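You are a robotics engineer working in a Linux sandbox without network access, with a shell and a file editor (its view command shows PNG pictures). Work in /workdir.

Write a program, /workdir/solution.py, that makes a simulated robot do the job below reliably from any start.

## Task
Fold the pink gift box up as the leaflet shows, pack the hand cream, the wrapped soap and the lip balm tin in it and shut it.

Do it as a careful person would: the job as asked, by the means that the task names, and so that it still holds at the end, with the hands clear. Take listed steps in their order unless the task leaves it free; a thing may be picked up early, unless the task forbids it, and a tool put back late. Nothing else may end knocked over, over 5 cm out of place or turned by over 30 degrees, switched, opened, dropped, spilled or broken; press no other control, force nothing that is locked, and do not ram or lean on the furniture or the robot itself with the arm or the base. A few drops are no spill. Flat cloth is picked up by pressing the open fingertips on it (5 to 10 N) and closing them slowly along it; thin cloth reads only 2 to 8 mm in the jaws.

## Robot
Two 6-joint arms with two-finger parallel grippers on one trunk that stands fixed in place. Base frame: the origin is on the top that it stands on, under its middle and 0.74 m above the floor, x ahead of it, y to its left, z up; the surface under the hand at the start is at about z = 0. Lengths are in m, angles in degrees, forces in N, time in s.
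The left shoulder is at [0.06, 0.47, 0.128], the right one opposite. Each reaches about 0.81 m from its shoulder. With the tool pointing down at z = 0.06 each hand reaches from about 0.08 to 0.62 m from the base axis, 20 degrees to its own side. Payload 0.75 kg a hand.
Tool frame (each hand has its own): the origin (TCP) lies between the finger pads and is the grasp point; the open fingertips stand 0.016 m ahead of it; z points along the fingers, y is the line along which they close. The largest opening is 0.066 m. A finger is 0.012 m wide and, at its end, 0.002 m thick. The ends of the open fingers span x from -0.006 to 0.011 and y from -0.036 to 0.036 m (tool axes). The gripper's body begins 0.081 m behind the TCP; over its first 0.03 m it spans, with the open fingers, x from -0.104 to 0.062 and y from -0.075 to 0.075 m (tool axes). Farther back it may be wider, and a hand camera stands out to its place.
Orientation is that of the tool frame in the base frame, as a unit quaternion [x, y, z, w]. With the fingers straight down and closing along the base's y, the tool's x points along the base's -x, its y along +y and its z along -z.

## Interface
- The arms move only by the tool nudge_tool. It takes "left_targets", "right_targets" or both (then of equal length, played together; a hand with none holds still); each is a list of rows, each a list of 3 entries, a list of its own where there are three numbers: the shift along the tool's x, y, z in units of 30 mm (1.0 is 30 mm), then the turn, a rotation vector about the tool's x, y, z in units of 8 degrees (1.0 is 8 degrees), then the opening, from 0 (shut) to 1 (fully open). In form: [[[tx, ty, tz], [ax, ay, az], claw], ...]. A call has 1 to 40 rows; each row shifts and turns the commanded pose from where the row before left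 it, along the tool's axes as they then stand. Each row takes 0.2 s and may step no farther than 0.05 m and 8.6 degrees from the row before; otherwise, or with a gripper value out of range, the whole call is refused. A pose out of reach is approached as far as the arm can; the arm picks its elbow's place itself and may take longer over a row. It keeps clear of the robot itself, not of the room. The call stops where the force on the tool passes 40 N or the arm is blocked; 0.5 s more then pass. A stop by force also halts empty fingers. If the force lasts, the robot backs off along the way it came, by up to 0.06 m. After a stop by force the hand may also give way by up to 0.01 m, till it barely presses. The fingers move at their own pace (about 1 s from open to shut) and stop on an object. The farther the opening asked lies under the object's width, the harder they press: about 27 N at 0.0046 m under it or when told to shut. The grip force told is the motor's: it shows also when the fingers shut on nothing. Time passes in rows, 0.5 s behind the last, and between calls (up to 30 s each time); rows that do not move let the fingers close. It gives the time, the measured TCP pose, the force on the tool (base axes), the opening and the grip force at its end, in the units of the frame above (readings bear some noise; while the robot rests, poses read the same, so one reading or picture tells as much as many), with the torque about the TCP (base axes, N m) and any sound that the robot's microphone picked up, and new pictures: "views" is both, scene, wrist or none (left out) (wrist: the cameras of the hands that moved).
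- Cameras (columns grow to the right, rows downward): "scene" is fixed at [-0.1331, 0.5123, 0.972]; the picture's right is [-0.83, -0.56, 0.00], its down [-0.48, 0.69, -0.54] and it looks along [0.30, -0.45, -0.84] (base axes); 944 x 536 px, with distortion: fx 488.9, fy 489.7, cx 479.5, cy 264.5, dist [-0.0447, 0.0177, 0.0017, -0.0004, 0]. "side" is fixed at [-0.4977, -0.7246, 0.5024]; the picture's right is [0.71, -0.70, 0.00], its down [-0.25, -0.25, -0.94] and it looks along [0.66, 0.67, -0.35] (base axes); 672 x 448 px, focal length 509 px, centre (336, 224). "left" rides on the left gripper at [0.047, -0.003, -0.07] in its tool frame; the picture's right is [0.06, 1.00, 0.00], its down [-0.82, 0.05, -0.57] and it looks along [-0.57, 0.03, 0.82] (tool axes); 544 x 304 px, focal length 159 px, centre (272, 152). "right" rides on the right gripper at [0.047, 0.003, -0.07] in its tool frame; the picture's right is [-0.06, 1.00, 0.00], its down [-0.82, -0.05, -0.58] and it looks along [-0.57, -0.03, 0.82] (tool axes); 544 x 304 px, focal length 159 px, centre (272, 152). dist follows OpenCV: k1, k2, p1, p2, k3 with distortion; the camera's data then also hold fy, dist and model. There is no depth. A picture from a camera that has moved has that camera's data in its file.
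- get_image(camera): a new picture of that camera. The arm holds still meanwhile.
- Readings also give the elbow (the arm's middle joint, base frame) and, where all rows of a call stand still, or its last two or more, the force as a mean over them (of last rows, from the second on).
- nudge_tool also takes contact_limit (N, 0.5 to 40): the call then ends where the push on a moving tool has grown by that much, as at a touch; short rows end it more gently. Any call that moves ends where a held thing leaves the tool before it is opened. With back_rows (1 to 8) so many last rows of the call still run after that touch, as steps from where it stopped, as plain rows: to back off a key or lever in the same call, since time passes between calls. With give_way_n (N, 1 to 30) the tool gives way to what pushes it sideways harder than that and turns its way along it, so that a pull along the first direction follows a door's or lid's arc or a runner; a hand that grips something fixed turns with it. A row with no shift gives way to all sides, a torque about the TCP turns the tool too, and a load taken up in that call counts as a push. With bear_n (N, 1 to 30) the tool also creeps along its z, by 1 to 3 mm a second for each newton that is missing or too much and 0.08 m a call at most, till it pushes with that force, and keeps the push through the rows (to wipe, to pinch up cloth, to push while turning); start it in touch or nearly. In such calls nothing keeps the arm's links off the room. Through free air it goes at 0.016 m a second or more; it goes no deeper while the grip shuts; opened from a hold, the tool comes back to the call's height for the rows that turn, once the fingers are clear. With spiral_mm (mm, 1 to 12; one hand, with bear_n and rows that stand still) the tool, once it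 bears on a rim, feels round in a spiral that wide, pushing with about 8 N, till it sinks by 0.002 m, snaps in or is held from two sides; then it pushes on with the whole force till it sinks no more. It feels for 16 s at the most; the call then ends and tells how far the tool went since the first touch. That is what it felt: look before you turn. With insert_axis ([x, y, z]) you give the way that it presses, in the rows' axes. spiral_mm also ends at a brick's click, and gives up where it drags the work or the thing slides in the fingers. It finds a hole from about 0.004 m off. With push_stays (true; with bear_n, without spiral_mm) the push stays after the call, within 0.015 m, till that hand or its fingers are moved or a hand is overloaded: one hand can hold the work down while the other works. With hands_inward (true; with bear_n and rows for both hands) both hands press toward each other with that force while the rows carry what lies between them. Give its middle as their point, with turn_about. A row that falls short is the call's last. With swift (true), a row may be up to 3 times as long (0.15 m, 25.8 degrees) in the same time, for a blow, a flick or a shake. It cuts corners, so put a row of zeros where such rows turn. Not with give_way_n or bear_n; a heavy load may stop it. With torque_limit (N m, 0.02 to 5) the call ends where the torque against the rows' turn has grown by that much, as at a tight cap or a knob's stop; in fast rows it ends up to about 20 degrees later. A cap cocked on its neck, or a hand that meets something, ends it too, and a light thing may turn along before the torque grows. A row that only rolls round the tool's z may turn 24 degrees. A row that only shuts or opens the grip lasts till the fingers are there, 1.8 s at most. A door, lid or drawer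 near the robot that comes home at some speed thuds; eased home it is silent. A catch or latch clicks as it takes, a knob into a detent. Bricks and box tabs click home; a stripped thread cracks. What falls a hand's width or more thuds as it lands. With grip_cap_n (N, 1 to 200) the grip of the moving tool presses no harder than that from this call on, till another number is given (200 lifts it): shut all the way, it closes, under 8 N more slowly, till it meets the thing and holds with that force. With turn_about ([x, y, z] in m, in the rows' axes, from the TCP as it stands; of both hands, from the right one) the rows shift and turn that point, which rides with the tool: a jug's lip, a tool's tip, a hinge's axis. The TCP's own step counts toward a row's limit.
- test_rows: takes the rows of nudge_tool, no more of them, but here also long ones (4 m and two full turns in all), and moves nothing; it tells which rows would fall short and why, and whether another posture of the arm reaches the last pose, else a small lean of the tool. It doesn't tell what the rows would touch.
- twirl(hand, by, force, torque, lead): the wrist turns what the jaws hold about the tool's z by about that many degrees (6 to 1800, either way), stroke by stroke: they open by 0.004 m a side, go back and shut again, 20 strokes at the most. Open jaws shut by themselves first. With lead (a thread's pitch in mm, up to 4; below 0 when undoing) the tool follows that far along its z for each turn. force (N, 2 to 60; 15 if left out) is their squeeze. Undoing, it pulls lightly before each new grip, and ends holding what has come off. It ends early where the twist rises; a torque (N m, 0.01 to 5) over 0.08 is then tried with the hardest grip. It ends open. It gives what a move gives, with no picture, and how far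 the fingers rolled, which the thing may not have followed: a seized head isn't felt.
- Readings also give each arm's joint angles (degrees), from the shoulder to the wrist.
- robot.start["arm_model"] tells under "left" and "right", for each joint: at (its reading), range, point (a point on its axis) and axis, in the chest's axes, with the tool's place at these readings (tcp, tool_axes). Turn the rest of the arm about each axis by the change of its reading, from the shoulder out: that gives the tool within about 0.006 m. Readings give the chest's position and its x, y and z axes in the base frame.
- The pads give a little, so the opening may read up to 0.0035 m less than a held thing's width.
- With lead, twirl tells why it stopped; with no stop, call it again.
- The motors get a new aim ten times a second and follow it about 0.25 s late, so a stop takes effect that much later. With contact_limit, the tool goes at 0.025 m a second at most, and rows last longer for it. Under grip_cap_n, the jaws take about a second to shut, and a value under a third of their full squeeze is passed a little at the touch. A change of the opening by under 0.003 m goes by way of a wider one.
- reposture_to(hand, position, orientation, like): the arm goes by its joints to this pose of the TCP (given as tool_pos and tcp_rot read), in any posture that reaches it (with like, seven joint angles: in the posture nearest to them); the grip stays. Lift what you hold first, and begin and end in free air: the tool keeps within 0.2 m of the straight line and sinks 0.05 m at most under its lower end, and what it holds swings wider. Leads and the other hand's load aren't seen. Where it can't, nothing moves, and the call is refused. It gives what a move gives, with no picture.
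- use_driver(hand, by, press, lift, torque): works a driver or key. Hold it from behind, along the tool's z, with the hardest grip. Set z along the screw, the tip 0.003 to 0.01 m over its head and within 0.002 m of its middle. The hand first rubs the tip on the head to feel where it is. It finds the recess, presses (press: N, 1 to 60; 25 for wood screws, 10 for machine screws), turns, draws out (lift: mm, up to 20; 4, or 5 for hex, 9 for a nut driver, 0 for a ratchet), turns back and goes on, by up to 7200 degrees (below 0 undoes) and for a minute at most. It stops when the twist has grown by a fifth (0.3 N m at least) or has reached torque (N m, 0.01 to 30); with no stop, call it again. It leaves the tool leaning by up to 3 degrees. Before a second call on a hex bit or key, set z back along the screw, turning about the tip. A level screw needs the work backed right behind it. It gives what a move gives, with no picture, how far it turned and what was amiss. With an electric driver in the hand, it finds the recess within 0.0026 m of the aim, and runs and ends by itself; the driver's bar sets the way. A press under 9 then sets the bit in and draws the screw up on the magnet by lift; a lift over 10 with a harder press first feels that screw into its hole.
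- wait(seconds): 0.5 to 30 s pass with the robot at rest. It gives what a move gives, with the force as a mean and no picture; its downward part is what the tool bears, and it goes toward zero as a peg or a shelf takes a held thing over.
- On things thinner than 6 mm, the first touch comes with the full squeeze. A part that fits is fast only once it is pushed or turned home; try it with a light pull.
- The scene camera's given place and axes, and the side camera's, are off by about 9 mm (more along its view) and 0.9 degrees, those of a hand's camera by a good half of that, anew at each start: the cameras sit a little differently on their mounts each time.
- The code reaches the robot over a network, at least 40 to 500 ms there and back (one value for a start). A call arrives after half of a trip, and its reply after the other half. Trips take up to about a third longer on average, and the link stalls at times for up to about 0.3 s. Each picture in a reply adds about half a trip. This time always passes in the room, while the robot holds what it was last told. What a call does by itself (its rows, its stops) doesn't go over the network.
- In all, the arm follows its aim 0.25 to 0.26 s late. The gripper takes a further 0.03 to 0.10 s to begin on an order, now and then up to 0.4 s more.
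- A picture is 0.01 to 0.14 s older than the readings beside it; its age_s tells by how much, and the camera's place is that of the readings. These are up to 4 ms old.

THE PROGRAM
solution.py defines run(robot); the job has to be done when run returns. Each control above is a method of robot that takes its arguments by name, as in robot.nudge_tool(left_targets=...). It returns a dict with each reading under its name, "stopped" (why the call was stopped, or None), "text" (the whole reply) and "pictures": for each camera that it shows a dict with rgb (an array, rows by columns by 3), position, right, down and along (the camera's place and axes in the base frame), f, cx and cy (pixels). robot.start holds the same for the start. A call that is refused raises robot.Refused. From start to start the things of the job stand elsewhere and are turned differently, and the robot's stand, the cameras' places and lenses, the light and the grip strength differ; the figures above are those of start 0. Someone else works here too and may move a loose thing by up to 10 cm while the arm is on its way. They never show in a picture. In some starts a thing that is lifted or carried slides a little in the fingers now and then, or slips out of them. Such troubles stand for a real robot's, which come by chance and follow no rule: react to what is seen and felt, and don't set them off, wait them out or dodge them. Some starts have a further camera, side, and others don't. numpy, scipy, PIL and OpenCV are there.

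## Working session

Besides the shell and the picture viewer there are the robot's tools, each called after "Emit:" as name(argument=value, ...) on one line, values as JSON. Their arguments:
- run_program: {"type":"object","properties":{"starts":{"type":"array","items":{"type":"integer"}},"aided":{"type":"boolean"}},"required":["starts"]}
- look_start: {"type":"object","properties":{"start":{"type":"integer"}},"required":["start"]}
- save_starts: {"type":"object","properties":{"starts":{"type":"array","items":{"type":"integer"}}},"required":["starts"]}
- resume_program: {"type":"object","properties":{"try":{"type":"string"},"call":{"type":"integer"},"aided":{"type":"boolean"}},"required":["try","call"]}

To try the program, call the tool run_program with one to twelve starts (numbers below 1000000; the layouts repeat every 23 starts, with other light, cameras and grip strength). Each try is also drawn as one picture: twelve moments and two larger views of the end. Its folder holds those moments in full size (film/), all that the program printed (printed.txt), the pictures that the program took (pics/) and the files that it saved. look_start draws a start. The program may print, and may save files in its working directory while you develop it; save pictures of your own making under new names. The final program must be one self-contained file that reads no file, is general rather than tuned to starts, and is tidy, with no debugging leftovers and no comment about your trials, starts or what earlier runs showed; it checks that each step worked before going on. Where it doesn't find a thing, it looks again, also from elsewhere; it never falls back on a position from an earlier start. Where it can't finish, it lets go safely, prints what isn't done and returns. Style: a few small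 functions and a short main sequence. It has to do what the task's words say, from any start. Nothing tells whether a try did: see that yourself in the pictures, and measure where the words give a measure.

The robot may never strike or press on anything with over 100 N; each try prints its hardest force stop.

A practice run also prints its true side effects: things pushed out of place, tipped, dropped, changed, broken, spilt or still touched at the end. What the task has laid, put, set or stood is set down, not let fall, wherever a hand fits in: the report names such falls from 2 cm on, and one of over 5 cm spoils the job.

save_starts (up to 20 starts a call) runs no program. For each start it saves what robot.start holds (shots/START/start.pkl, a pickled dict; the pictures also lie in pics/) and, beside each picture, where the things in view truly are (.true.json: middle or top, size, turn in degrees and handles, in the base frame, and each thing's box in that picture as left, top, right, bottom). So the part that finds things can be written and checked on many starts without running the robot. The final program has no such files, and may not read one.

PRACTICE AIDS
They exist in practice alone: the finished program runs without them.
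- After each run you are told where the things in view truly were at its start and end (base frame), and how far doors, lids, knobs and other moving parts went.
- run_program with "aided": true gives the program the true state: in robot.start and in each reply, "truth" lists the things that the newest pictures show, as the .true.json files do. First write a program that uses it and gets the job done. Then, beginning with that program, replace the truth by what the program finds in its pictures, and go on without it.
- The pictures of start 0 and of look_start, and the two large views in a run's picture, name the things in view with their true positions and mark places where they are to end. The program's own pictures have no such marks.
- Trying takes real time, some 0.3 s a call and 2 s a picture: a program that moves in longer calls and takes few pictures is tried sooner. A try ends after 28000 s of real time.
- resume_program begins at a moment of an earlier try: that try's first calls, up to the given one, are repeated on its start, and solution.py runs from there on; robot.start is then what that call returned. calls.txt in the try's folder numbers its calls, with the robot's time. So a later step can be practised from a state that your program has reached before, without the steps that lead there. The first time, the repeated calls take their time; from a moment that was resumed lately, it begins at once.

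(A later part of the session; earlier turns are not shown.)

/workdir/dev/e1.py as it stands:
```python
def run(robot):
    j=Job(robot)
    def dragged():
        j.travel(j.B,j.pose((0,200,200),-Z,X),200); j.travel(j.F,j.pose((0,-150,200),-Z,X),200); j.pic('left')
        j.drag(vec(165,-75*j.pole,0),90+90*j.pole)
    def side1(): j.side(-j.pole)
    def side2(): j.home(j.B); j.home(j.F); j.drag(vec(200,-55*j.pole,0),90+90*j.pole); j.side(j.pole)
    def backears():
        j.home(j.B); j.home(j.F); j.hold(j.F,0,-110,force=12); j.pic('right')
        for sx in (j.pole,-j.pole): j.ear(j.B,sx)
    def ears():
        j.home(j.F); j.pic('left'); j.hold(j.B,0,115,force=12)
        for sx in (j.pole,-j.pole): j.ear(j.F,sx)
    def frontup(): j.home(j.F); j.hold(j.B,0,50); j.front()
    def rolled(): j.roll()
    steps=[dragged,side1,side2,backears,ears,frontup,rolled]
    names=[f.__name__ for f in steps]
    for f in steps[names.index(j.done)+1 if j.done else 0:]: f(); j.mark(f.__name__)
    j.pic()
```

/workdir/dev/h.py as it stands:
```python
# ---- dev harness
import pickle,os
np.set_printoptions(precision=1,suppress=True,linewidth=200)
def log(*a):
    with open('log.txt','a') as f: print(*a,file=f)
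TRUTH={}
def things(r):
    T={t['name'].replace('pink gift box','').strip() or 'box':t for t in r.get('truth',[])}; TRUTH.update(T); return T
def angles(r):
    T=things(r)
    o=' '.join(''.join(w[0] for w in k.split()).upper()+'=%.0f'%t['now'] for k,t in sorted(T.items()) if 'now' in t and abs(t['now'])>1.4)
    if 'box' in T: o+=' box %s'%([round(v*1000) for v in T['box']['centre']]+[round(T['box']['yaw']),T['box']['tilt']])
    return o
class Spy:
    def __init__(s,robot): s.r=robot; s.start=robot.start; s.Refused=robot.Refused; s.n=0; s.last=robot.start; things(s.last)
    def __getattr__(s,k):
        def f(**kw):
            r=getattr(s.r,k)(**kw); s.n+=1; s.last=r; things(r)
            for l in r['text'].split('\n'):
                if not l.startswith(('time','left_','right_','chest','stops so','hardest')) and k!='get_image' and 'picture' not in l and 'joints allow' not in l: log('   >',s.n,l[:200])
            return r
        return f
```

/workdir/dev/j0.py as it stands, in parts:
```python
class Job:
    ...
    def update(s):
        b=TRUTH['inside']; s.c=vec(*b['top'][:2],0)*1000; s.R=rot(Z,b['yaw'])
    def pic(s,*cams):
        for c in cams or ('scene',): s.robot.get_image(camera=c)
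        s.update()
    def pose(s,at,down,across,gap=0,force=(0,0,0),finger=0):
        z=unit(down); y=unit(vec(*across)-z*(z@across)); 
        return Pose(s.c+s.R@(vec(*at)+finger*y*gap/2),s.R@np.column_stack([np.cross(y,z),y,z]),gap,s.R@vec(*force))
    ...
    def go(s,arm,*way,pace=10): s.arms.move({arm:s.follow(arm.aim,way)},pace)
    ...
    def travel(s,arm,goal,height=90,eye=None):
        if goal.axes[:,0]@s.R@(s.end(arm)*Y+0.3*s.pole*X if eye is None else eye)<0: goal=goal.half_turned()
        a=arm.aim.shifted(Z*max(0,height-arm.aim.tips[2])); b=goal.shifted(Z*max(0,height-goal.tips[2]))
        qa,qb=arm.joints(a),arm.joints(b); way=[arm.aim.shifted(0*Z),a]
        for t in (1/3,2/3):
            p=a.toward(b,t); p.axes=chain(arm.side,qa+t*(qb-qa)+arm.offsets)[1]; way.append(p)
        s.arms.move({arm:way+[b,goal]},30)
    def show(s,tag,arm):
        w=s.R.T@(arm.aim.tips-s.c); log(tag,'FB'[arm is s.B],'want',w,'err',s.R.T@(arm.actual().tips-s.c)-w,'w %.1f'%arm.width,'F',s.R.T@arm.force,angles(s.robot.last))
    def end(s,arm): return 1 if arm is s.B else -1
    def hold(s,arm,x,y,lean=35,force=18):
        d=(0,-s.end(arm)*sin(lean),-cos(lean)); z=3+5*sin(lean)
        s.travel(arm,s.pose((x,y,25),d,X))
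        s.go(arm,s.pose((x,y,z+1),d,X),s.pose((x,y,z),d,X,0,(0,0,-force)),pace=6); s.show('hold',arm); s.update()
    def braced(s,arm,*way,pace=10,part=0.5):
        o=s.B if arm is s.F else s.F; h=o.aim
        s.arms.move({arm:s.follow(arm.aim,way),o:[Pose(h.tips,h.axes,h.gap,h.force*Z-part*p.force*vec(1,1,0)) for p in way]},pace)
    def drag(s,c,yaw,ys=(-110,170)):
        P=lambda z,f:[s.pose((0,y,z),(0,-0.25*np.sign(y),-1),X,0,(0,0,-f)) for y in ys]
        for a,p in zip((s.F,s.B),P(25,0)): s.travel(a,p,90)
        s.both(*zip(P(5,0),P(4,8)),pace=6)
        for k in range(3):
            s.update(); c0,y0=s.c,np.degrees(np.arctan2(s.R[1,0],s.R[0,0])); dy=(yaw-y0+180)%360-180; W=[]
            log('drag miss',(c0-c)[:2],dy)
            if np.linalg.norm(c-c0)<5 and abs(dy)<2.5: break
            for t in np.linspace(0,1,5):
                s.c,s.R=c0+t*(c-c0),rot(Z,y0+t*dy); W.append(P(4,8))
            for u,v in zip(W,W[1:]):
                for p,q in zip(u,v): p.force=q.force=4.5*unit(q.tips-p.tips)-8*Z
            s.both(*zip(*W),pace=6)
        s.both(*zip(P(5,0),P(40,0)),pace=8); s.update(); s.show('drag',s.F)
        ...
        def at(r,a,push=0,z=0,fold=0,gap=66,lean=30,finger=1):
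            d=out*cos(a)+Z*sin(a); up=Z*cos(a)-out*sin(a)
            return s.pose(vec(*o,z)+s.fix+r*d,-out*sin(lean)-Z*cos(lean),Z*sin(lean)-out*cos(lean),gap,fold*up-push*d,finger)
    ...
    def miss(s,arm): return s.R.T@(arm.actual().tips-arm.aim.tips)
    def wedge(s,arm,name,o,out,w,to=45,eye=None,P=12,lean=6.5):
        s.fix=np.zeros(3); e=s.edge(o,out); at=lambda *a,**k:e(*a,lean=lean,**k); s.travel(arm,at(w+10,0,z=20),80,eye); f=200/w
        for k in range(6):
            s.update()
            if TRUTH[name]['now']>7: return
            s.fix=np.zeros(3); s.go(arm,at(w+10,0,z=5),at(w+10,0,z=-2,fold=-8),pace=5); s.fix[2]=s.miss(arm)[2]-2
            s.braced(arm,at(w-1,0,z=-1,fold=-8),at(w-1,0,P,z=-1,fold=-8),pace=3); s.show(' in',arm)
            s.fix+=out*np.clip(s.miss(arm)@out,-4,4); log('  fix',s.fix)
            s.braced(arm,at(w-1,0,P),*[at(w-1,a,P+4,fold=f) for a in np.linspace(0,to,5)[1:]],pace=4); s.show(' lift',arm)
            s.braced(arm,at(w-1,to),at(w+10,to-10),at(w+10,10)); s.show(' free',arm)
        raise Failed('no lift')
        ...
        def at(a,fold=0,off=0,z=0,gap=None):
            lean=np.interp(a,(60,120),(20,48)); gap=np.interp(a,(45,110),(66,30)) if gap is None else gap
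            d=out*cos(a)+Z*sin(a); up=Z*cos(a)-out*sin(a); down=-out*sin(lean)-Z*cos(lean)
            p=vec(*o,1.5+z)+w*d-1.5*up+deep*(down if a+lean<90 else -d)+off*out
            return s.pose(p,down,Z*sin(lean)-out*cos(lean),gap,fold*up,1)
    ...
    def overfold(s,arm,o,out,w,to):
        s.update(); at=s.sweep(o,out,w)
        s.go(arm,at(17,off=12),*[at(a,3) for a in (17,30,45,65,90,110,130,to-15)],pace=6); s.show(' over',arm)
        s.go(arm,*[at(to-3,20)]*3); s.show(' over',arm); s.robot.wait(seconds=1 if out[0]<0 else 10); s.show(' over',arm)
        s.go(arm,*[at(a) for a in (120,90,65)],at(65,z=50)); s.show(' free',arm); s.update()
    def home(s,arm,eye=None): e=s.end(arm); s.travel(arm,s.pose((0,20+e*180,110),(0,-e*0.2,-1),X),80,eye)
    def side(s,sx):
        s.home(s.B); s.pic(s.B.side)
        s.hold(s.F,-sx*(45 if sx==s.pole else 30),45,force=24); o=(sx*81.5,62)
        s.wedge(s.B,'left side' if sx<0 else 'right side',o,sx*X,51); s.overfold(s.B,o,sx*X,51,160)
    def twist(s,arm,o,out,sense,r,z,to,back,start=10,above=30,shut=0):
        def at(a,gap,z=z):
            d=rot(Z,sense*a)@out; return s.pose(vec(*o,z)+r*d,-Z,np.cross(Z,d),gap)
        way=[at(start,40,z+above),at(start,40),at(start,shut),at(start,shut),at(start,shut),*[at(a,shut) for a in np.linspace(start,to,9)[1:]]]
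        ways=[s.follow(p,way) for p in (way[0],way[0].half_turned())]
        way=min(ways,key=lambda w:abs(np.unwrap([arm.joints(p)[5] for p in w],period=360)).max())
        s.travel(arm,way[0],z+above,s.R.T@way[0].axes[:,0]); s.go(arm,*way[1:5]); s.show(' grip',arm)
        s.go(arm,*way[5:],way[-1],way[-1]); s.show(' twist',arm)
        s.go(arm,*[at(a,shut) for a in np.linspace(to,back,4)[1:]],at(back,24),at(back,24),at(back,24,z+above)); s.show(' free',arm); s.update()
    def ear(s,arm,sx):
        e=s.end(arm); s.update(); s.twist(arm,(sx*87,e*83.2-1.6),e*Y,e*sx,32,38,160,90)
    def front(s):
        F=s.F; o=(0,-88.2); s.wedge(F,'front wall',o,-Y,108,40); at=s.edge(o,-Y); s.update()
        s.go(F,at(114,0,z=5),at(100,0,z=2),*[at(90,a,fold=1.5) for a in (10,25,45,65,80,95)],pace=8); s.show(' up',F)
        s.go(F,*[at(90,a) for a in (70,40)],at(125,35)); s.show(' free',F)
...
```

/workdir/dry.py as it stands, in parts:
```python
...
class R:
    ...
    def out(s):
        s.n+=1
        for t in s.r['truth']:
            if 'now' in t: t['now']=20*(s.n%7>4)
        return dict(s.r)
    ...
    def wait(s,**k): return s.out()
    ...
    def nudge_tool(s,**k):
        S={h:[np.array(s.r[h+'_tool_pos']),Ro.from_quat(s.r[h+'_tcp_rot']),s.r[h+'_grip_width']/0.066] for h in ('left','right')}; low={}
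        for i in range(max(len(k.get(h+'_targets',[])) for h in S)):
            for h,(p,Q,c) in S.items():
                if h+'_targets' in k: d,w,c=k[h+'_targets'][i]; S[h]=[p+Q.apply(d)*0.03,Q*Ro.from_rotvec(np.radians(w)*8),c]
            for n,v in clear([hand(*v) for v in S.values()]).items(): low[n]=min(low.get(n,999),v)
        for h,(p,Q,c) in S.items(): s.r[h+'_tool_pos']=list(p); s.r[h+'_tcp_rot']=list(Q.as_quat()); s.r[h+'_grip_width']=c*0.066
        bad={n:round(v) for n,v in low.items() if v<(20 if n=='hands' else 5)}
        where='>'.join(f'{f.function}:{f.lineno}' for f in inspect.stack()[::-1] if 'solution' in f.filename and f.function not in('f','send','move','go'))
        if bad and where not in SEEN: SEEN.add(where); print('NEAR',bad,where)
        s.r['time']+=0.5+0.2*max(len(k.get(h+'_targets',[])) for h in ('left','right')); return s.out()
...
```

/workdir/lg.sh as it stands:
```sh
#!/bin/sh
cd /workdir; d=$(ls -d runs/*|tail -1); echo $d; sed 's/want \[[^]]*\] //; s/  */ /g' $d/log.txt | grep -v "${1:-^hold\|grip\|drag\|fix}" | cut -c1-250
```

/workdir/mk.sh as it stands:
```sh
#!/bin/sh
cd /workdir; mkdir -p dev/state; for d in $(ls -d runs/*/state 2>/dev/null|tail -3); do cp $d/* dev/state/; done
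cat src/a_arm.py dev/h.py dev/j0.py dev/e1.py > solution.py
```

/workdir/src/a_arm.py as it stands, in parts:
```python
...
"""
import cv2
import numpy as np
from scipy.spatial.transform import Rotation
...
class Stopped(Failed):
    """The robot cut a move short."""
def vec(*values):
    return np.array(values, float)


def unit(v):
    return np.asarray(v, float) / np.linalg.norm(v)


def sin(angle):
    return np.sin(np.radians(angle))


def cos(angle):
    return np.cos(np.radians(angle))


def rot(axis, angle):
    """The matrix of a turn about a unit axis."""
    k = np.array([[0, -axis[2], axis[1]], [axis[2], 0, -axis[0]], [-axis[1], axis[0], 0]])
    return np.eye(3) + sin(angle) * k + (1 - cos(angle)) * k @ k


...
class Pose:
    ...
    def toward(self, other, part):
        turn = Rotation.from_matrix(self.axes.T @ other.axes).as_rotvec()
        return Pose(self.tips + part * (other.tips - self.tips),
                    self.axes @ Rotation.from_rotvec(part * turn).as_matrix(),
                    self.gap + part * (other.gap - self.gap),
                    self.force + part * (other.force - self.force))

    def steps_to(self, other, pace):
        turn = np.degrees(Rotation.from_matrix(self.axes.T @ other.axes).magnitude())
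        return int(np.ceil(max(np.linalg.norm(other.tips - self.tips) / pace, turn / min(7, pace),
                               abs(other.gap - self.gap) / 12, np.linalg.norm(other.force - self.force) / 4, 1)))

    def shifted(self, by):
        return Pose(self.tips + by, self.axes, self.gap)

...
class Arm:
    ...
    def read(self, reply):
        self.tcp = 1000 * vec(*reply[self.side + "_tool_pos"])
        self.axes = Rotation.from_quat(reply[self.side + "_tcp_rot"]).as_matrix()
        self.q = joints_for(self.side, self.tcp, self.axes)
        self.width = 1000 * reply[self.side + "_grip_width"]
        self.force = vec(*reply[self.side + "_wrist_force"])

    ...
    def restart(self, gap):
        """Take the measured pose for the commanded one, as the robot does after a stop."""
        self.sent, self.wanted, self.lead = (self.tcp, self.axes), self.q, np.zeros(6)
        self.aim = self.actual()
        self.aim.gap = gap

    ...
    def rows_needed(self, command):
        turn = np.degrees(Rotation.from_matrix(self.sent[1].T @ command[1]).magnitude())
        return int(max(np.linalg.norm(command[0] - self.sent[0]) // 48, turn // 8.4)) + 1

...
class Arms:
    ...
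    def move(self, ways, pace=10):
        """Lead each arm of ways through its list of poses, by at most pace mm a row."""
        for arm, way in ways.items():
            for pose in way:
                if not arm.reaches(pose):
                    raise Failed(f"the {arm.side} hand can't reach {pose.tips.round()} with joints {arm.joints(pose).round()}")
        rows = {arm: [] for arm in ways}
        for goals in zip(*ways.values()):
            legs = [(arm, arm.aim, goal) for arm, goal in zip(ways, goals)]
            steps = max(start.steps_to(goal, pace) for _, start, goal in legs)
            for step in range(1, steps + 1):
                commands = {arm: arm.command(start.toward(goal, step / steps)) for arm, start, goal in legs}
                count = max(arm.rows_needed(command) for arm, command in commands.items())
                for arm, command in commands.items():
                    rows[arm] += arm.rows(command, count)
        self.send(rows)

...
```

Emit:
resume_program(try="043_start5", call=10, aided=true)

```text
start 5: the program ran to its end; ended at 739 s after 141 calls; force stops 0; side effects: gift is still touched; picture: runs/047_start5/film.png
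truly, at the start (base frame, m): pink gift box middle [0.166, -0.078, 0.002], turned -175.0 degrees; hand cream middle [0.233, 0.257, 0.019], turned -99.0 degrees; pink gift box inside top [0.166, -0.079, 0.003], turned -175.0 degrees; wrapped soap middle [0.16, 0.268, 0.019], turned -99.0 degrees; lip balm tin middle [0.085, 0.28, 0.019], turned -99.0 degrees; pink gift box left front ear middle [0.264, 0.043, 0.002], turned to -0.0 degrees (shut 90.0, open 0.0); pink gift box left side middle [0.273, -0.069, 0.002], turned to -0.0 degrees (shut 90.0, open 0.0); gift box leaflet middle [0.501, 0.029, 0.133], turned -83.0 degrees; pink gift box front wall middle [0.157, 0.034, 0.002], turned to -0.0 degrees (shut 90.0, open 0.0); pink gift box wall top middle [0.155, 0.063, 0.002], turned to -0.0 degrees (shut 90.0, open 0.0); pink gift box inner wall middle [0.153, 0.091, 0.002], turned to -0.0 degrees (shut 90.0, open 0.0); pink gift box left back ear middle [0.282, -0.181, 0.002], turned to 0.0 degrees (shut 90.0, open 0.0); pink gift box back wall middle [0.175, -0.19, 0.002], turned to -0.0 degrees (shut 90.0, open 0.0); pink gift box right front ear middle [0.05, 0.026, 0.002], turned to -0.0 degrees (shut 90.0, open 0.0); pink gift box right side middle [0.059, -0.086, 0.002], turned to -0.0 degrees (shut 90.0, open 0.0); gift goods board middle [0.158, 0.268, 0.005], turned -99.0 degrees
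truly, at the end (base frame, m): pink gift box middle [0.164, -0.103, 0.002], turned 179.0 degrees; hand cream middle [0.233, 0.257, 0.019], turned -99.0 degrees; pink gift box inside top [0.164, -0.104, 0.003], turned 179.0 degrees; wrapped soap middle [0.16, 0.268, 0.019], turned -99.0 degrees; lip balm tin middle [0.085, 0.28, 0.019], turned -99.0 degrees; pink gift box inner wall middle [0.168, 0.067, 0.002], turned to -0.0 degrees (shut 90.0, open 0.0); pink gift box wall top middle [0.167, 0.039, 0.002], turned to -0.3 degrees (shut 90.0, open 0.0); pink gift box front wall middle [0.166, 0.01, 0.002], turned to 0.5 degrees (shut 90.0, open 0.0); pink gift box left side middle [0.249, -0.105, 0.027], turned to 82.4 degrees (shut 90.0, open 0.0); pink gift box back wall middle [0.161, -0.215, 0.002], turned to 0.1 degrees (shut 90.0, open 0.0); pink gift box left front ear middle [0.251, 0.008, 0.027], turned to -0.4 degrees (shut 90.0, open 0.0); pink gift box right side middle [0.057, -0.1, 0.002], turned to 0.3 degrees (shut 90.0, open 0.0); pink gift box left back ear middle [0.246, -0.216, 0.027], turned to -0.4 degrees (shut 90.0, open 0.0); pink gift box right front ear middle [0.059, 0.012, 0.002], turned to 0.2 degrees (shut 90.0, open 0.0); pink gift box right back ear middle [0.054, -0.212, 0.002], turned to 0.3 degrees (shut 90.0, open 0.0); gift goods board middle [0.158, 0.268, 0.005], turned -99.0 degrees
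truly, parts that move: pink gift box left front ear turns from 90 (shut) to 0 (open) degrees: -0 at the start, -8.7 to -0 on the way, -0.4 at the end; pink gift box left side turns from 90 (shut) to 0 (open) degrees: -0 at the start, -0 to 138.8 on the way, 82.4 at the end; pink gift box front wall turns from 90 (shut) to 0 (open) degrees: -0 at the start, -0 to 2.2 on the way, 0.5 at the end; pink gift box wall top turns from 90 (shut) to 0 (open) degrees: -0 at the start, -0.4 to 10.1 on the way, -0.3 at the end; pink gift box inner wall turns from 90 (shut) to 0 (open) degrees: -0 at the start, -0.6 to 9.3 on the way, -0 at the end; pink gift box left back ear turns from 90 (shut) to 0 (open) degrees: 0 at the start, -8.6 to 0.1 on the way, -0.4 at the end; pink gift box back wall turns from 90 (shut) to 0 (open) degrees: -0 at the start, -0 to 0.2 on the way, 0.1 at the end; pink gift box right front ear turns from 90 (shut) to 0 (open) degrees: -0 at the start, -0 to 0.2 on the way, 0.2 at the end
```

```bash
cd /workdir; ./lg.sh "fix\|hold [FB]"
```

```text
runs/047_start5
 in B err [0.5 1.6 1.1] w 65.9 F [-14.5 -1.8 4.1] box [167, -72, 2, -179, 0]
 lift B err [19.5 0.5 -5.9] w 65.9 F [-2.1 -3.2 -1.6] LS=6 box [167, -72, 2, -179, 0]
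 free B err [-1.3 1. 1.4] w 65.9 F [0.1 0.6 0.8] LS=6 box [167, -72, 2, -179, 0]
 in B err [1.2 1. 1.2] w 65.9 F [-13.9 -4. 6.3] LS=6 box [167, -71, 1, -179, 0]
 lift B err [10.5 1.8 -2.9] w 65.9 F [-7.7 -2.6 -0.1] LS=60 box [167, -71, 1, -179, 0]
 free B err [-2.2 0.3 1.2] w 65.9 F [-0.2 0.2 0.6] LS=28 box [167, -71, 2, -179, 0]
hold 1 98.5 -> 51.9 51.9
hold 1 98.4 -> 54.8 54.8
hold 1 98.7 -> 56.3 56.3
hold 5 98.1 -> 57.1 57.1
hold 10 97.7 -> 57.4 57.4
hold 30 97.9 -> 57.4 57.4
hold 60 97.0 -> 57.4 57.4
hold 120 96.6 -> 57.4 57.4
hold 1 134.8 -> 72.9 72.9
hold 10 137.1 -> 81.3 81.3
hold 30 138.8 -> 82.7 82.7
6 3 -0.0/0 (-1.9 0.3| 9 2) 0.3/0 (-2.1 0.3| 6 -1) 2.1/3 (-1.9 0.2| 5 -3) 2.2/16 (-1.3 0.3| 5 -4) rest 0.6
6 6 0.6/1 (-2.6 -0.8|14 -0) 2.1/3 (-3.2 -0.7|12 -2) 2.1/5 (-3.0 -0.6| 9 -3) 2.2/18 (-2.9 -0.5| 6 -4) rest 0.5
6 9 0.5/1 (-2.3 -0.6|16 -0) 1.8/2 (-4.5 -0.2|14 -2) 2.1/5 (-4.3 -0.3|11 -4) 2.1/17 (-4.0 0.2|10 -5) rest 0.5
6 12 0.8/0 (-3.2 -0.6|19 0) 2.1/2 (-8.1 -0.2|14 -2) 2.1/6 (-8.3 0.2|11 -4) 2.1/19 (-7.5 1.6| 9 -4) rest 0.8
14 3 0.7/0 (-1.9 -0.2|12 4) 0.9/0 (-1.9 -0.3| 8 -2) 2.1/3 (-1.8 -0.2| 6 -2) 2.2/16 (-1.4 -0.8| 7 -4) rest 0.6
14 6 0.4/1 (-2.2 -0.7|14 0) 1.1/2 (-2.7 -0.7|11 -3) 2.1/4 (-2.7 -1.1|10 -3) 2.1/17 (-2.4 -0.6| 8 -4) rest 0.5
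14 9 0.6/1 (-1.5 -0.1|19 0) 1.5/2 (-3.2 -0.1|13 -2) 2.1/3 (-3.2 -0.1|10 -3) 2.1/18 (-2.8 0.3| 9 -5) rest 0.5
14 12 0.9/0 (-3.2 0.0|10 -2) 2.1/3 (-8.7 0.5|15 -2) 2.1/5 (-8.9 0.9| 9 -3) 2.1/18 (-8.1 2.3| 8 -4) rest 0.4
25 3 0.4/0 (-1.8 0.2|14 7) 0.6/0 (-1.7 0.3| 9 -2) 2.1/4 (-1.7 0.3| 5 -3) 0.4/1 (-7.2 19.3|-0 -3) rest 0.4
25 6 0.3/1 (-1.4 -0.4|10 0) 0.6/1 (-2.0 -0.2|13 -2) 2.1/4 (-1.9 -0.5| 8 -4) 2.2/18 (-1.8 -1.0| 7 -4) rest 0.5
25 9 0.8/1 (-2.7 -0.2|16 -0) 1.5/2 (-3.6 0.2|16 -1) 2.1/3 (-3.2 0.2|12 -3) 2.1/16 (-3.0 0.5|11 -4) rest 0.5
25 12 1.1/2 (-3.6 -0.2|13 -0) 2.1/4 (-7.6 0.2|15 -2) 2.1/6 (-7.8 0.3| 9 -3) 2.2/22 (-8.5 0.1| 6 -5) rest 0.5
```

```bash
cd /workdir; python - <<'E'
s=open('src/a_arm.py').read()
a=s.index('        rows = {arm: [] for arm in ways}\n        for goals')
s=s[:a]+'''        steps, starts = [], [arm.aim for arm in ways]
        for goals in zip(*ways.values()):
            count = max(start.steps_to(goal, pace) for start, goal in zip(starts, goals))
            steps += [{arm: start.toward(goal, (i + 1) / count) for arm, start, goal in zip(ways, starts, goals)}
                      for i in range(count)]
            starts = goals
        self.heard = ""
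        while steps:
            steps = steps[self.play(steps):]

    def play(self, steps):
        """Send as many of the steps as one call takes, and tell how many were done."""
        rows, step_of_row = {arm: [] for arm in steps[0]}, []
        for done, step in enumerate(steps, 1):
            commands = {arm: arm.command(pose) for arm, pose in step.items()}
            count = max(arm.rows_needed(command) for arm, command in commands.items())
            for arm, command in commands.items():
                rows[arm] += arm.rows(command, count)
            step_of_row += [done] * count
            if len(step_of_row) > 35:
                break
        self.reply = self.robot.nudge_tool(**{arm.side + "_targets": some for arm, some in rows.items()})
        self.heard += self.reply["text"]
        cut = self.reply["stopped"] or ("out of reach" in self.reply["text"] and "a pose was out of reach")
        for arm in (self.left, self.right):
            arm.read(self.reply)
            if cut:
                arm.restart(arm.aim.gap)
        if cut and "left the tool" in cut:
            row = re.search(r"row (\\d+)", cut)
            return step_of_row[int(row[1]) - 1] if row else done
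        if cut:
            raise Stopped(cut)
        return done
'''
s=s.replace("import cv2\n","import re\n\nimport cv2\n")
open('src/a_arm.py','w').write(s)
s=open('dev/j0.py').read()
s=s.replace("s.go(arm,*[at(to-3,20)]*3); s.show(' over',arm); s.robot.wait(seconds=1 if out[0]<0 else 10); s.show(' over',arm)","s.go(arm,at(to,6)); s.robot.wait(seconds=12); s.show(' over',arm)")
s=s.replace("110,130,to-15)],pace=6); s.show(' over',arm)","110,130)],pace=6)").replace("sx*X,51,160)","sx*X,51,150)")
s=s.replace("P+4,fold=f)","P,fold=f)").replace("P=12,lean=6.5","P=11,lean=8")
s=s.replace("s.wedge(F,'front wall',o,-Y,108,40)","s.wedge(F,'front wall',o,-Y,108,45,P=5,lean=12)")
s=s.replace("s.braced(arm,at(w-1,0,z=-1,fold=-8),at(w-1,0,P,z=-1,fold=-8),pace=3); s.show(' in',arm)","s.braced(arm,at(w-1,0,z=-1,fold=-8),at(w-1,0,max(P,8),z=-1,fold=-8),pace=3)")
s=s.replace("to,back,start=10","to,back,start=0").replace("def at(a,gap,z=z):\n            d=rot(Z,sense*a)@out; return s.pose(vec(*o,z)+r*d,","def at(a,gap,z=z,off=0):\n            d=rot(Z,sense*a)@out; return s.pose(vec(*o,z)+r*d-off*sense*np.cross(Z,d),")
s=s.replace("at(start,40,z+above),at(start,40),","at(start,56,z+above,8),at(start,56,z,8),").replace("s.show(' twist',arm)","s.robot.wait(seconds=8); s.show(' twist',arm)").replace("(sx*87,e*83.2-1.6),e*Y,e*sx,32,38,160,90","(sx*87,e*83.2-1.6),e*Y,e*sx,32,38,153,90")
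s=s.replace("j.hold(j.B,0,50)","j.hold(j.B,0,50,force=22)")
open('dev/j0.py','w').write(s)
E
./mk.sh; python dry.py dragged | cut -c1-170 | tail -5
```

```text
NEAR {'hands': 17} run:389>side1:377>side:347>overfold:341>play:210
NEAR {'hands': 15} run:389>side2:378>side:347>wedge:326>braced:298>play:210
NEAR {'hands': 16} run:389>side2:378>side:347>wedge:328>braced:298>play:210
NEAR {'hands': 17} run:389>side2:378>side:347>wedge:329>braced:298>play:210
dry ok 107 calls 280 s
```

Emit:
resume_program(try="043_start5", call=10, aided=true)

```text
start 5: the program ran to its end; ended at 374 s after 112 calls; force stops 0; side effects: gift is still touched; picture: runs/048_start5/film.png
truly, at the start (base frame, m): pink gift box middle [0.166, -0.078, 0.002], turned -175.0 degrees; hand cream middle [0.233, 0.257, 0.019], turned -99.0 degrees; pink gift box inside top [0.166, -0.079, 0.003], turned -175.0 degrees; wrapped soap middle [0.16, 0.268, 0.019], turned -99.0 degrees; lip balm tin middle [0.085, 0.28, 0.019], turned -99.0 degrees; pink gift box left front ear middle [0.264, 0.043, 0.002], turned to -0.0 degrees (shut 90.0, open 0.0); pink gift box left side middle [0.273, -0.069, 0.002], turned to -0.0 degrees (shut 90.0, open 0.0); gift box leaflet middle [0.501, 0.029, 0.133], turned -83.0 degrees; pink gift box front wall middle [0.157, 0.034, 0.002], turned to -0.0 degrees (shut 90.0, open 0.0); pink gift box wall top middle [0.155, 0.063, 0.002], turned to -0.0 degrees (shut 90.0, open 0.0); pink gift box inner wall middle [0.153, 0.091, 0.002], turned to -0.0 degrees (shut 90.0, open 0.0); pink gift box left back ear middle [0.282, -0.181, 0.002], turned to 0.0 degrees (shut 90.0, open 0.0); pink gift box back wall middle [0.175, -0.19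, 0.002], turned to -0.0 degrees (shut 90.0, open 0.0); pink gift box right front ear middle [0.05, 0.026, 0.002], turned to -0.0 degrees (shut 90.0, open 0.0); pink gift box right side middle [0.059, -0.086, 0.002], turned to -0.0 degrees (shut 90.0, open 0.0); gift goods board middle [0.158, 0.268, 0.005], turned -99.0 degrees
truly, at the end (base frame, m): pink gift box middle [0.202, -0.051, 0.001], turned 180.0 degrees; hand cream middle [0.233, 0.257, 0.019], turned -99.0 degrees; pink gift box inside top [0.202, -0.053, 0.003], turned 180.0 degrees; wrapped soap middle [0.16, 0.268, 0.019], turned -99.0 degrees; lip balm tin middle [0.085, 0.28, 0.019], turned -99.0 degrees; pink gift box wall top middle [0.203, 0.032, 0.053], turned to 78.3 degrees (shut 90.0, open 0.0); pink gift box right back ear middle [0.148, -0.133, 0.028], turned to 91.1 degrees (shut 90.0, open 0.0); pink gift box back wall middle [0.202, -0.163, 0.002], turned to 0.2 degrees (shut 90.0, open 0.0); pink gift box left back ear middle [0.255, -0.134, 0.027], turned to 91.0 degrees (shut 90.0, open 0.0); pink gift box inner wall middle [0.203, 0.029, 0.029], turned to 100.7 degrees (shut 90.0, open 0.0); pink gift box front wall middle [0.203, 0.036, 0.027], turned to 89.6 degrees (shut 90.0, open 0.0); pink gift box left front ear middle [0.255, 0.032, 0.028], turned to 89.6 degrees (shut 90.0, open 0.0); pink gift box right side middle [0.12, -0.051, 0.027], turned to 88.6 degrees (shut 90.0, open 0.0); pink gift box left side middle [0.284, -0.051, 0.027], turned to 89.1 degrees (shut 90.0, open 0.0); pink gift box lid middle [0.201, -0.27, 0.002], turned to -0.2 degrees (shut 90.0, open 0.0); pink gift box right lid wing middle [0.105, -0.273, 0.002], turned to 0.1 degrees (shut 90.0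, open 0.0)
truly, parts that move: pink gift box left front ear turns from 90 (shut) to 0 (open) degrees: -0 at the start, -36.4 to 153.3 on the way, 89.6 at the end; pink gift box left side turns from 90 (shut) to 0 (open) degrees: -0 at the start, -0 to 148.8 on the way, 89.1 at the end; pink gift box front wall turns from 90 (shut) to 0 (open) degrees: -0 at the start, -0.1 to 90.6 on the way, 89.6 at the end; pink gift box wall top turns from 90 (shut) to 0 (open) degrees: -0 at the start, -0.2 to 97.7 on the way, 78.3 at the end; pink gift box inner wall turns from 90 (shut) to 0 (open) degrees: -0 at the start, -0 to 109.5 on the way, 100.7 at the end; pink gift box left back ear turns from 90 (shut) to 0 (open) degrees: 0 at the start, -36.4 to 153.5 on the way, 91 at the end; pink gift box back wall turns from 90 (shut) to 0 (open) degrees: -0 at the start, -0.1 to 0.2 on the way, 0.2 at the end; pink gift box right front ear turns from 90 (shut) to 0 (open) degrees: -0 at the start, -29.8 to 154.2 on the way, 92.9 at the end
```

```bash
cd /workdir; ./lg.sh
```

```text
runs/048_start5
 lift B err [14.8 -0.8 -3. ] w 65.9 F [-2.6 -3.1 -1. ] LS=4 box [167, -71, 2, -179, 0]
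 free B err [ 0.1 -0.1 1.8] w 65.9 F [0.2 0.8 0.5] LS=4 box [167, -71, 2, -179, 0]
 lift B err [3. 1.1 0.6] w 65.9 F [-10. -1.8 1.7] LS=51 box [167, -71, 1, -179, 0]
 free B err [-1.2 -0.9 2.3] w 65.9 F [-0. -1.6 0.4] LS=22 box [167, -70, 2, -179, 0]
 over B err [-4.7 0.2 4.8] w 28.4 F [-9.3 0.8 18.1] LBE=-36 LFE=-36 LS=149 box [167, -70, 1, -179, 0]
 free B err [-0.8 0.6 0.4] w 54.7 F [ 0.2 0.3 -2.9] LBE=-17 LFE=-17 LS=88 box [166, -70, 2, -179, 0]
MARK side1 call 27 t 75.1 LBE=-17 LFE=-17 LS=88 box [166, -70, 2, -179, 0]
 lift B err [-11.2 4.5 -0.5] w 65.7 F [ 0.9 -0.1 -1.8] LBE=-17 LFE=-17 LS=88 box [199, -50, 2, 180, 0]
 free B err [-0. 1.5 1. ] w 65.7 F [-0.2 -0.2 1.4] LBE=-17 LFE=-17 LS=88 box [199, -50, 2, 180, 0]
 lift B err [-11.5 4.6 -1.3] w 65.7 F [ 0.2 0.7 -2.1] LBE=-17 LFE=-17 LS=88 box [198, -50, 2, 180, 0]
 free B err [-0.5 0.7 0.7] w 65.7 F [-0.9 -0.6 1.6] LBE=-17 LFE=-17 LS=88 box [198, -50, 2, 180, 0]
 lift B err [-11.7 4. -1.1] w 65.7 F [-0.1 -0.1 -2.4] LBE=-17 LFE=-17 LS=88 RS=6 box [198, -49, 2, 180, 0]
 free B err [0.7 1.5 0.7] w 65.7 F [ 0.2 -0.6 1.6] LBE=-17 LFE=-17 LS=88 RS=6 box [198, -49, 2, 180, 0]
 lift B err [-2.3 4.1 -2. ] w 66.2 F [ 6.3 0.9 -1.5] LBE=-17 LFE=-17 LS=88 RS=50 box [198, -49, 2, 180, 0]
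 free B err [0. 0.7 0.6] w 65.8 F [ 0.2 -1. 1. ] LBE=-17 LFE=-17 LS=88 RS=22 box [198, -49, 2, 180, 0]
 over B err [5.5 0.4 5. ] w 29.2 F [ 9.7 1.9 15.3] LBE=-17 LFE=-17 LS=88 RBE=-30 RFE=-30 RS=147 box [199, -49, 1, 180, 0]
 free B err [0.6 1. 0.2] w 55.0 F [ 0.1 -0.6 -1.4] LBE=-17 LFE=-17 LS=88 RBE=-14 RFE=-14 RS=88 box [199, -49, 2, 180, 0]
MARK side2 call 59 t 165.1 LBE=-17 LFE=-17 LS=88 RBE=-14 RFE=-14 RS=88 box [199, -49, 2, 180, 0]
 twist B err [-3.3 -2.4 1.3] w 2.1 F [-4.6 -5.5 0.4] LBE=-17 LFE=-17 LS=88 RBE=154 RFE=-14 RS=86 box [198, -50, 2, -180, 0]
 free B err [-1.1 2.1 1.1] w 23.8 F [ 0.1 -0.1 -2. ] LBE=-17 LFE=-17 LS=88 RBE=91 RFE=-14 RS=88 box [197, -50, 2, 180, 0]
 twist B err [ 2.5 -1.2 0.9] w 1.9 F [ 1.5 -0.3 0.5] LBE=154 LFE=-17 LS=90 RBE=91 RFE=-14 RS=88 box [200, -50, 2, -179, 0]
 free B err [-0.1 1.8 -0.1] w 23.7 F [-0. 0.4 -1.9] LBE=91 LFE=-17 LS=89 RBE=91 RFE=-14 RS=88 box [200, -50, 2, -179, 0]
MARK backears call 74 t 227.9 LBE=91 LFE=-17 LS=89 RBE=91 RFE=-14 RS=88 box [200, -50, 2, -179, 0]
 twist F err [-2.5 0.8 0.9] w 1.8 F [-1. -3.5 1.1] LBE=91 RBE=91 RFE=154 RS=89 box [199, -49, 2, -179, 0]
 free F err [-0.4 -1.5 -1.3] w 23.8 F [-0.8 -0.4 -2. ] LBE=91 RBE=91 RFE=92 RS=88 box [199, -49, 2, -179, 0]
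 twist F err [4. 1.2 0.6] w 1.8 F [ 2.5 -1.7 -0.7] LBE=91 LFE=153 LS=90 RBE=91 RFE=92 box [202, -49, 2, -180, 0]
 free F err [-0.1 -0.7 -2.2] w 24.1 F [ 0.3 -0.3 -1.6] LBE=91 LFE=91 LS=89 RBE=91 RFE=92 box [202, -49, 2, -180, 0]
MARK ears call 88 t 289.3 LBE=91 LFE=91 LS=89 RBE=91 RFE=92 box [202, -49, 2, -180, 0]
 lift F err [ 2.6 2.5 -1. ] w 66.0 F [ 0.5 -2.8 -0.6] LBE=91 LFE=91 LS=89 RBE=91 RFE=92 RS=88 box [202, -49, 1, -180, 0]
 free F err [ 2.4 -0.3 -1.3] w 66.0 F [1. 0.7 1.2] LBE=91 LFE=91 LS=89 RBE=91 RFE=92 RS=88 box [202, -49, 1, 180, 0]
 lift F err [ 2.7 2.3 -2.4] w 65.9 F [ 1.5 -2.8 0. ] LBE=91 LFE=91 LS=89 RBE=91 RFE=92 RS=88 box [202, -50, 2, 180, 0]
 free F err [ 2.2 0.4 -2.1] w 65.9 F [0.7 0.5 2. ] LBE=91 LFE=91 LS=89 RBE=91 RFE=92 RS=88 box [202, -51, 1, 180, 0]
 lift F err [ 2.3 -0.3 -3.7] w 65.9 F [ 2.3 -5.8 -0.6] FW=34 IW=10 LBE=91 LFE=91 LS=89 RBE=91 RFE=92 RS=88 WT=11 box [202, -50, 1, 180, 0]
 free F err [ 2.6 -0.5 -1.8] w 66.0 F [0. 0. 1.8] FW=11 LBE=91 LFE=91 LS=89 RBE=91 RFE=92 RS=88 box [202, -50, 1, 180, 0]
 up F err [ 2.4 -2.3 -3.6] w 66.0 F [ 0.9 -6.4 -0.8] FW=90 IW=5 LBE=91 LFE=91 LS=89 RBE=91 RFE=92 RS=88 WT=7 box [202, -51, 1, 180, 0]
 free F err [ 3.2 -0.2 -4.2] w 65.8 F [-1.8 2.6 -0.7] FW=43 LBE=91 LFE=91 LS=89 RBE=91 RFE=92 RS=88 box [202, -51, 1, 180, 0]
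MARK frontup call 106 t 351.7 FW=43 LBE=91 LFE=91 LS=89 RBE=91 RFE=92 RS=88 box [202, -51, 1, 180, 0]
 up F err [ 1.8 -1.1 -4. ] w 30.0 F [ 0.4 -3.8 -1.2] FW=88 IW=2 LBE=91 LFE=91 LS=89 RBE=91 RFE=92 RS=88 WT=3 box [202, -51, 1, 180, 0]
 roll20 F err [ 2.3 0.2 -2.5] w 59.4 F [ 1.4 -6.5 2. ] FW=91 IW=13 LBE=91 LFE=91 LS=89 RBE=91 RFE=92 RS=88 WT=21 box [202, -51, 1, 180, 0]
 roll45 F err [ 2.2 -1.8 -4.4] w 59.4 F [ 1.2 -5.1 2.1] FW=91 IW=13 LBE=91 LFE=91 LS=89 RBE=91 RFE=92 RS=88 WT=45 box [202, -51, 1, 180, 0]
 roll70 F err [ 2. -1.6 -2.9] w 59.7 F [ 0.7 -4.4 1.9] FW=90 IW=12 LBE=91 LFE=91 LS=89 RBE=91 RFE=92 RS=88 WT=68 box [202, -51, 1, 180, 0]
 roll90 F err [ 1.9 -0.3 -3.2] w 57.5 F [ 0.7 -0.3 4.6] FW=91 IW=11 LBE=91 LFE=92 LS=89 RBE=91 RFE=93 RS=89 WT=86 box [202, -51, 1, 180, 0]
 roll110 F err [ 1.4 -0.5 -2.2] w 51.5 F [ 1.3 -1.5 4.4] FW=89 IW=18 LBE=91 LFE=90 LS=90 RBE=91 RS=90 WT=98 box [202, -51, 1, 180, 0]
 roll130 F err [ 1.3 -0.6 -2. ] w 40.3 F [ 0.2 -1.6 4.2] FW=90 IW=38 LBE=91 LFE=90 LS=90 RBE=91 RS=90 WT=98 box [202, -51, 1, 180, 0]
 roll150 F err [ 1.6 -0.8 -1.6] w 28.8 F [ 1.2 -1.9 3. ] FW=89 IW=58 LBE=91 LFE=90 LS=90 RBE=91 RS=90 WT=98 box [202, -51, 1, 180, 0]
 roll165 F err [1.4 3.6 0.7] w 23.3 F [-0.1 5.5 1.2] FW=89 IW=63 LBE=91 LFE=90 LS=90 RBE=91 RS=90 WT=96 box [202, -51, 1, 180, 0]
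 pinch F err [ 1.4 -1.1 3.3] w 8.3 F [-0.5 -2.3 3.1] FW=90 IW=110 LBE=91 LFE=90 LS=89 RBE=91 RS=88 WT=71 box [202, -51, 1, 180, 0]
 free F err [ 1.6 -0.8 -4.9] w 30.1 F [ 0.9 0.5 -2.2] FW=90 IW=101 LBE=91 LFE=90 LS=89 RBE=91 RS=89 WT=78 box [202, -51, 1, 180, 0]
MARK rolled call 121 t 374.0 FW=90 IW=101 LBE=91 LFE=90 LS=89 RBE=91 RS=89 WT=78 box [202, -51, 1, 180, 0]
```

```bash
cd /workdir; cat >> dev/j0.py <<'E'
    def wing(s,sx):
        s.home(s.B,y=300); s.pic(s.B.side)
        s.hold(s.F,-sx*35,188,lean=25,force=22); o=(sx*77,208)
        s.wedge(s.B,'left lid wing' if sx<0 else 'right lid wing',o,sx*X,43); s.overfold(s.B,o,sx*X,43,160)
    def flap(s):
        s.home(s.B,y=300); s.pic(s.B.side)
        s.hold(s.F,0,200,lean=25,force=22); o=(0,299)
        s.wedge(s.B,'lid flap',o,Y,43); s.overfold(s.B,o,Y,43,177)
    def lid(s):
        s.home(s.B,y=300); s.pic(s.B.side); s.hold(s.F,0,-80,lean=45,force=14,z=52); B=s.B; o=(0,85)
        s.wedge(B,'back wall',o,Y,215.5,35,P=5,lean=12); s.update()
        def at(a,off=0):
            d=Y*cos(a)+Z*sin(a); up=Z*cos(a)-Y*sin(a); down=unit((0,-1,-0.7))
            return s.pose(vec(0,85+off,1.5)+214*d-1.5*up+25*(down if a<35 else -d),down,X,0,up)
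        s.go(B,at(12,40),*[at(a) for a in (12,25,40,55,70,80,90)]); s.robot.wait(seconds=10); s.show(' lid',B)
        s.go(B,*[at(a) for a in (75,60,45,35)]); s.show(' free',B); s.pic()
    def shut(s):
        B=s.B; s.update()
        def at(a,r=135,f=1):
            b=min(a,90); d=Y*cos(a)+Z*sin(a); up=Z*cos(a)-Y*sin(a); lean=np.interp(a,(90,170),(55,20))
            return s.pose(vec(0,85+50.9*cos(b),1.5+50.9*sin(b))+r*d-3*up,(0,-sin(lean),-cos(lean)),X,0,f*up)
        s.go(B,*[at(a) for a in (40,55,70,85,100,115,130)]); s.show(' shut',B)
        s.go(s.F,s.F.aim.shifted(0*Z),s.F.aim.shifted(s.R@vec(0,-70,30))); s.pic(s.F.side)
        for a in (145,155,162,168,174,180): s.go(B,at(a),pace=6); s.show(' shut%d'%a,B)
        s.go(B,at(180,f=10)); s.show(' press',B); log(s.arms.reply['text']); s.pic(s.F.side); s.robot.wait(seconds=15)
        s.go(B,at(180,f=0),at(170,f=0),at(160,f=0),at(140,f=0)); s.show(' free',B); s.pic(s.F.side)
E
python - <<'E'
s=open('/workdir/dev/j0.py').read()
s=s.replace("def home(s,arm,eye=None): e=s.end(arm); s.travel(arm,s.pose((0,20+e*180,110)","def home(s,arm,eye=None,y=None): e=s.end(arm); s.travel(arm,s.pose((0,y or 20+e*180,110)")
s=s.replace("lean=35,force=18):","lean=35,force=18,z=3):").replace("z=3+5*sin(lean)\n        s.travel(arm,s.pose((x,y,25),d,X))","z+=5*sin(lean)\n        s.travel(arm,s.pose((x,y,z+20),d,X),110)")
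s=s.replace("(0,-0.25*np.sign(y),-1)","(0,-np.clip(y/400,-.25,.25),-1)")
open('/workdir/dev/j0.py','w').write(s)
s=open('/workdir/dev/e1.py').read()
s=s.replace("    steps=[dragged,side1,side2,backears,ears,frontup,rolled]","""    def wings():
        j.home(j.B); j.drag(vec(176,70*j.pole,0),90+90*j.pole,(-20,230))
        for sx in (-j.pole,j.pole): j.wing(sx)
    def flap(): j.flap()
    def lid(): j.lid()
    def shut(): j.shut()
    steps=[dragged,side1,side2,backears,ears,frontup,rolled,wings,flap,lid,shut]""")
open('/workdir/dev/e1.py','w').write(s)
E
sed -i "s/not in('f','send'/not in('f','play'/" dry.py; ./mk.sh; python dry.py rolled | cut -c1-170 | tail -25
```

```text
NEAR {'hands': 1} run:421>flap:416>flap:378>hold:294>travel:288
NEAR {'hands': 9} run:421>flap:416>flap:379>wedge:321>travel:288
NEAR {'hands': 4} run:421>flap:416>flap:379>wedge:325
NEAR {'hands': 4} run:421>flap:416>flap:379>wedge:326>braced:298
NEAR {'hands': 2} run:421>flap:416>flap:379>wedge:328>braced:298
NEAR {'hands': 5} run:421>flap:416>flap:379>wedge:329>braced:298
NEAR {'hands': 3} run:421>flap:416>flap:379>overfold:340
NEAR {'hands': 14} run:421>flap:416>flap:379>overfold:341
NEAR {'hands': 3} run:421>flap:416>flap:379>overfold:342
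NEAR {'hands': 5} run:421>lid:417>lid:381>home:343>travel:288
    def lid(): j.lid()
               
  File "/workdir/solution.py", line 381, in lid
    s.home(s.B,y=300); s.pic(s.B.side); s.hold(s.F,0,-80,lean=45,force=14,z=52); B=s.B; o=(0,85)
                                        
  File "/workdir/solution.py", line 294, in hold
    s.travel(arm,s.pose((x,y,z+20),d,X),110)
    
  File "/workdir/solution.py", line 288, in travel
    s.arms.move({arm:way+[b,goal]},30)
    
  File "/workdir/solution.py", line 188, in move
    raise Failed(f"the {arm.side} hand can't reach {pose.tips.round()} with joints {arm.joints(pose).round()}")
<run_path>.Failed: the left hand can't reach [176. 150. 110.] with joints [-56. -19.  53. -56.  28.  78.]
```

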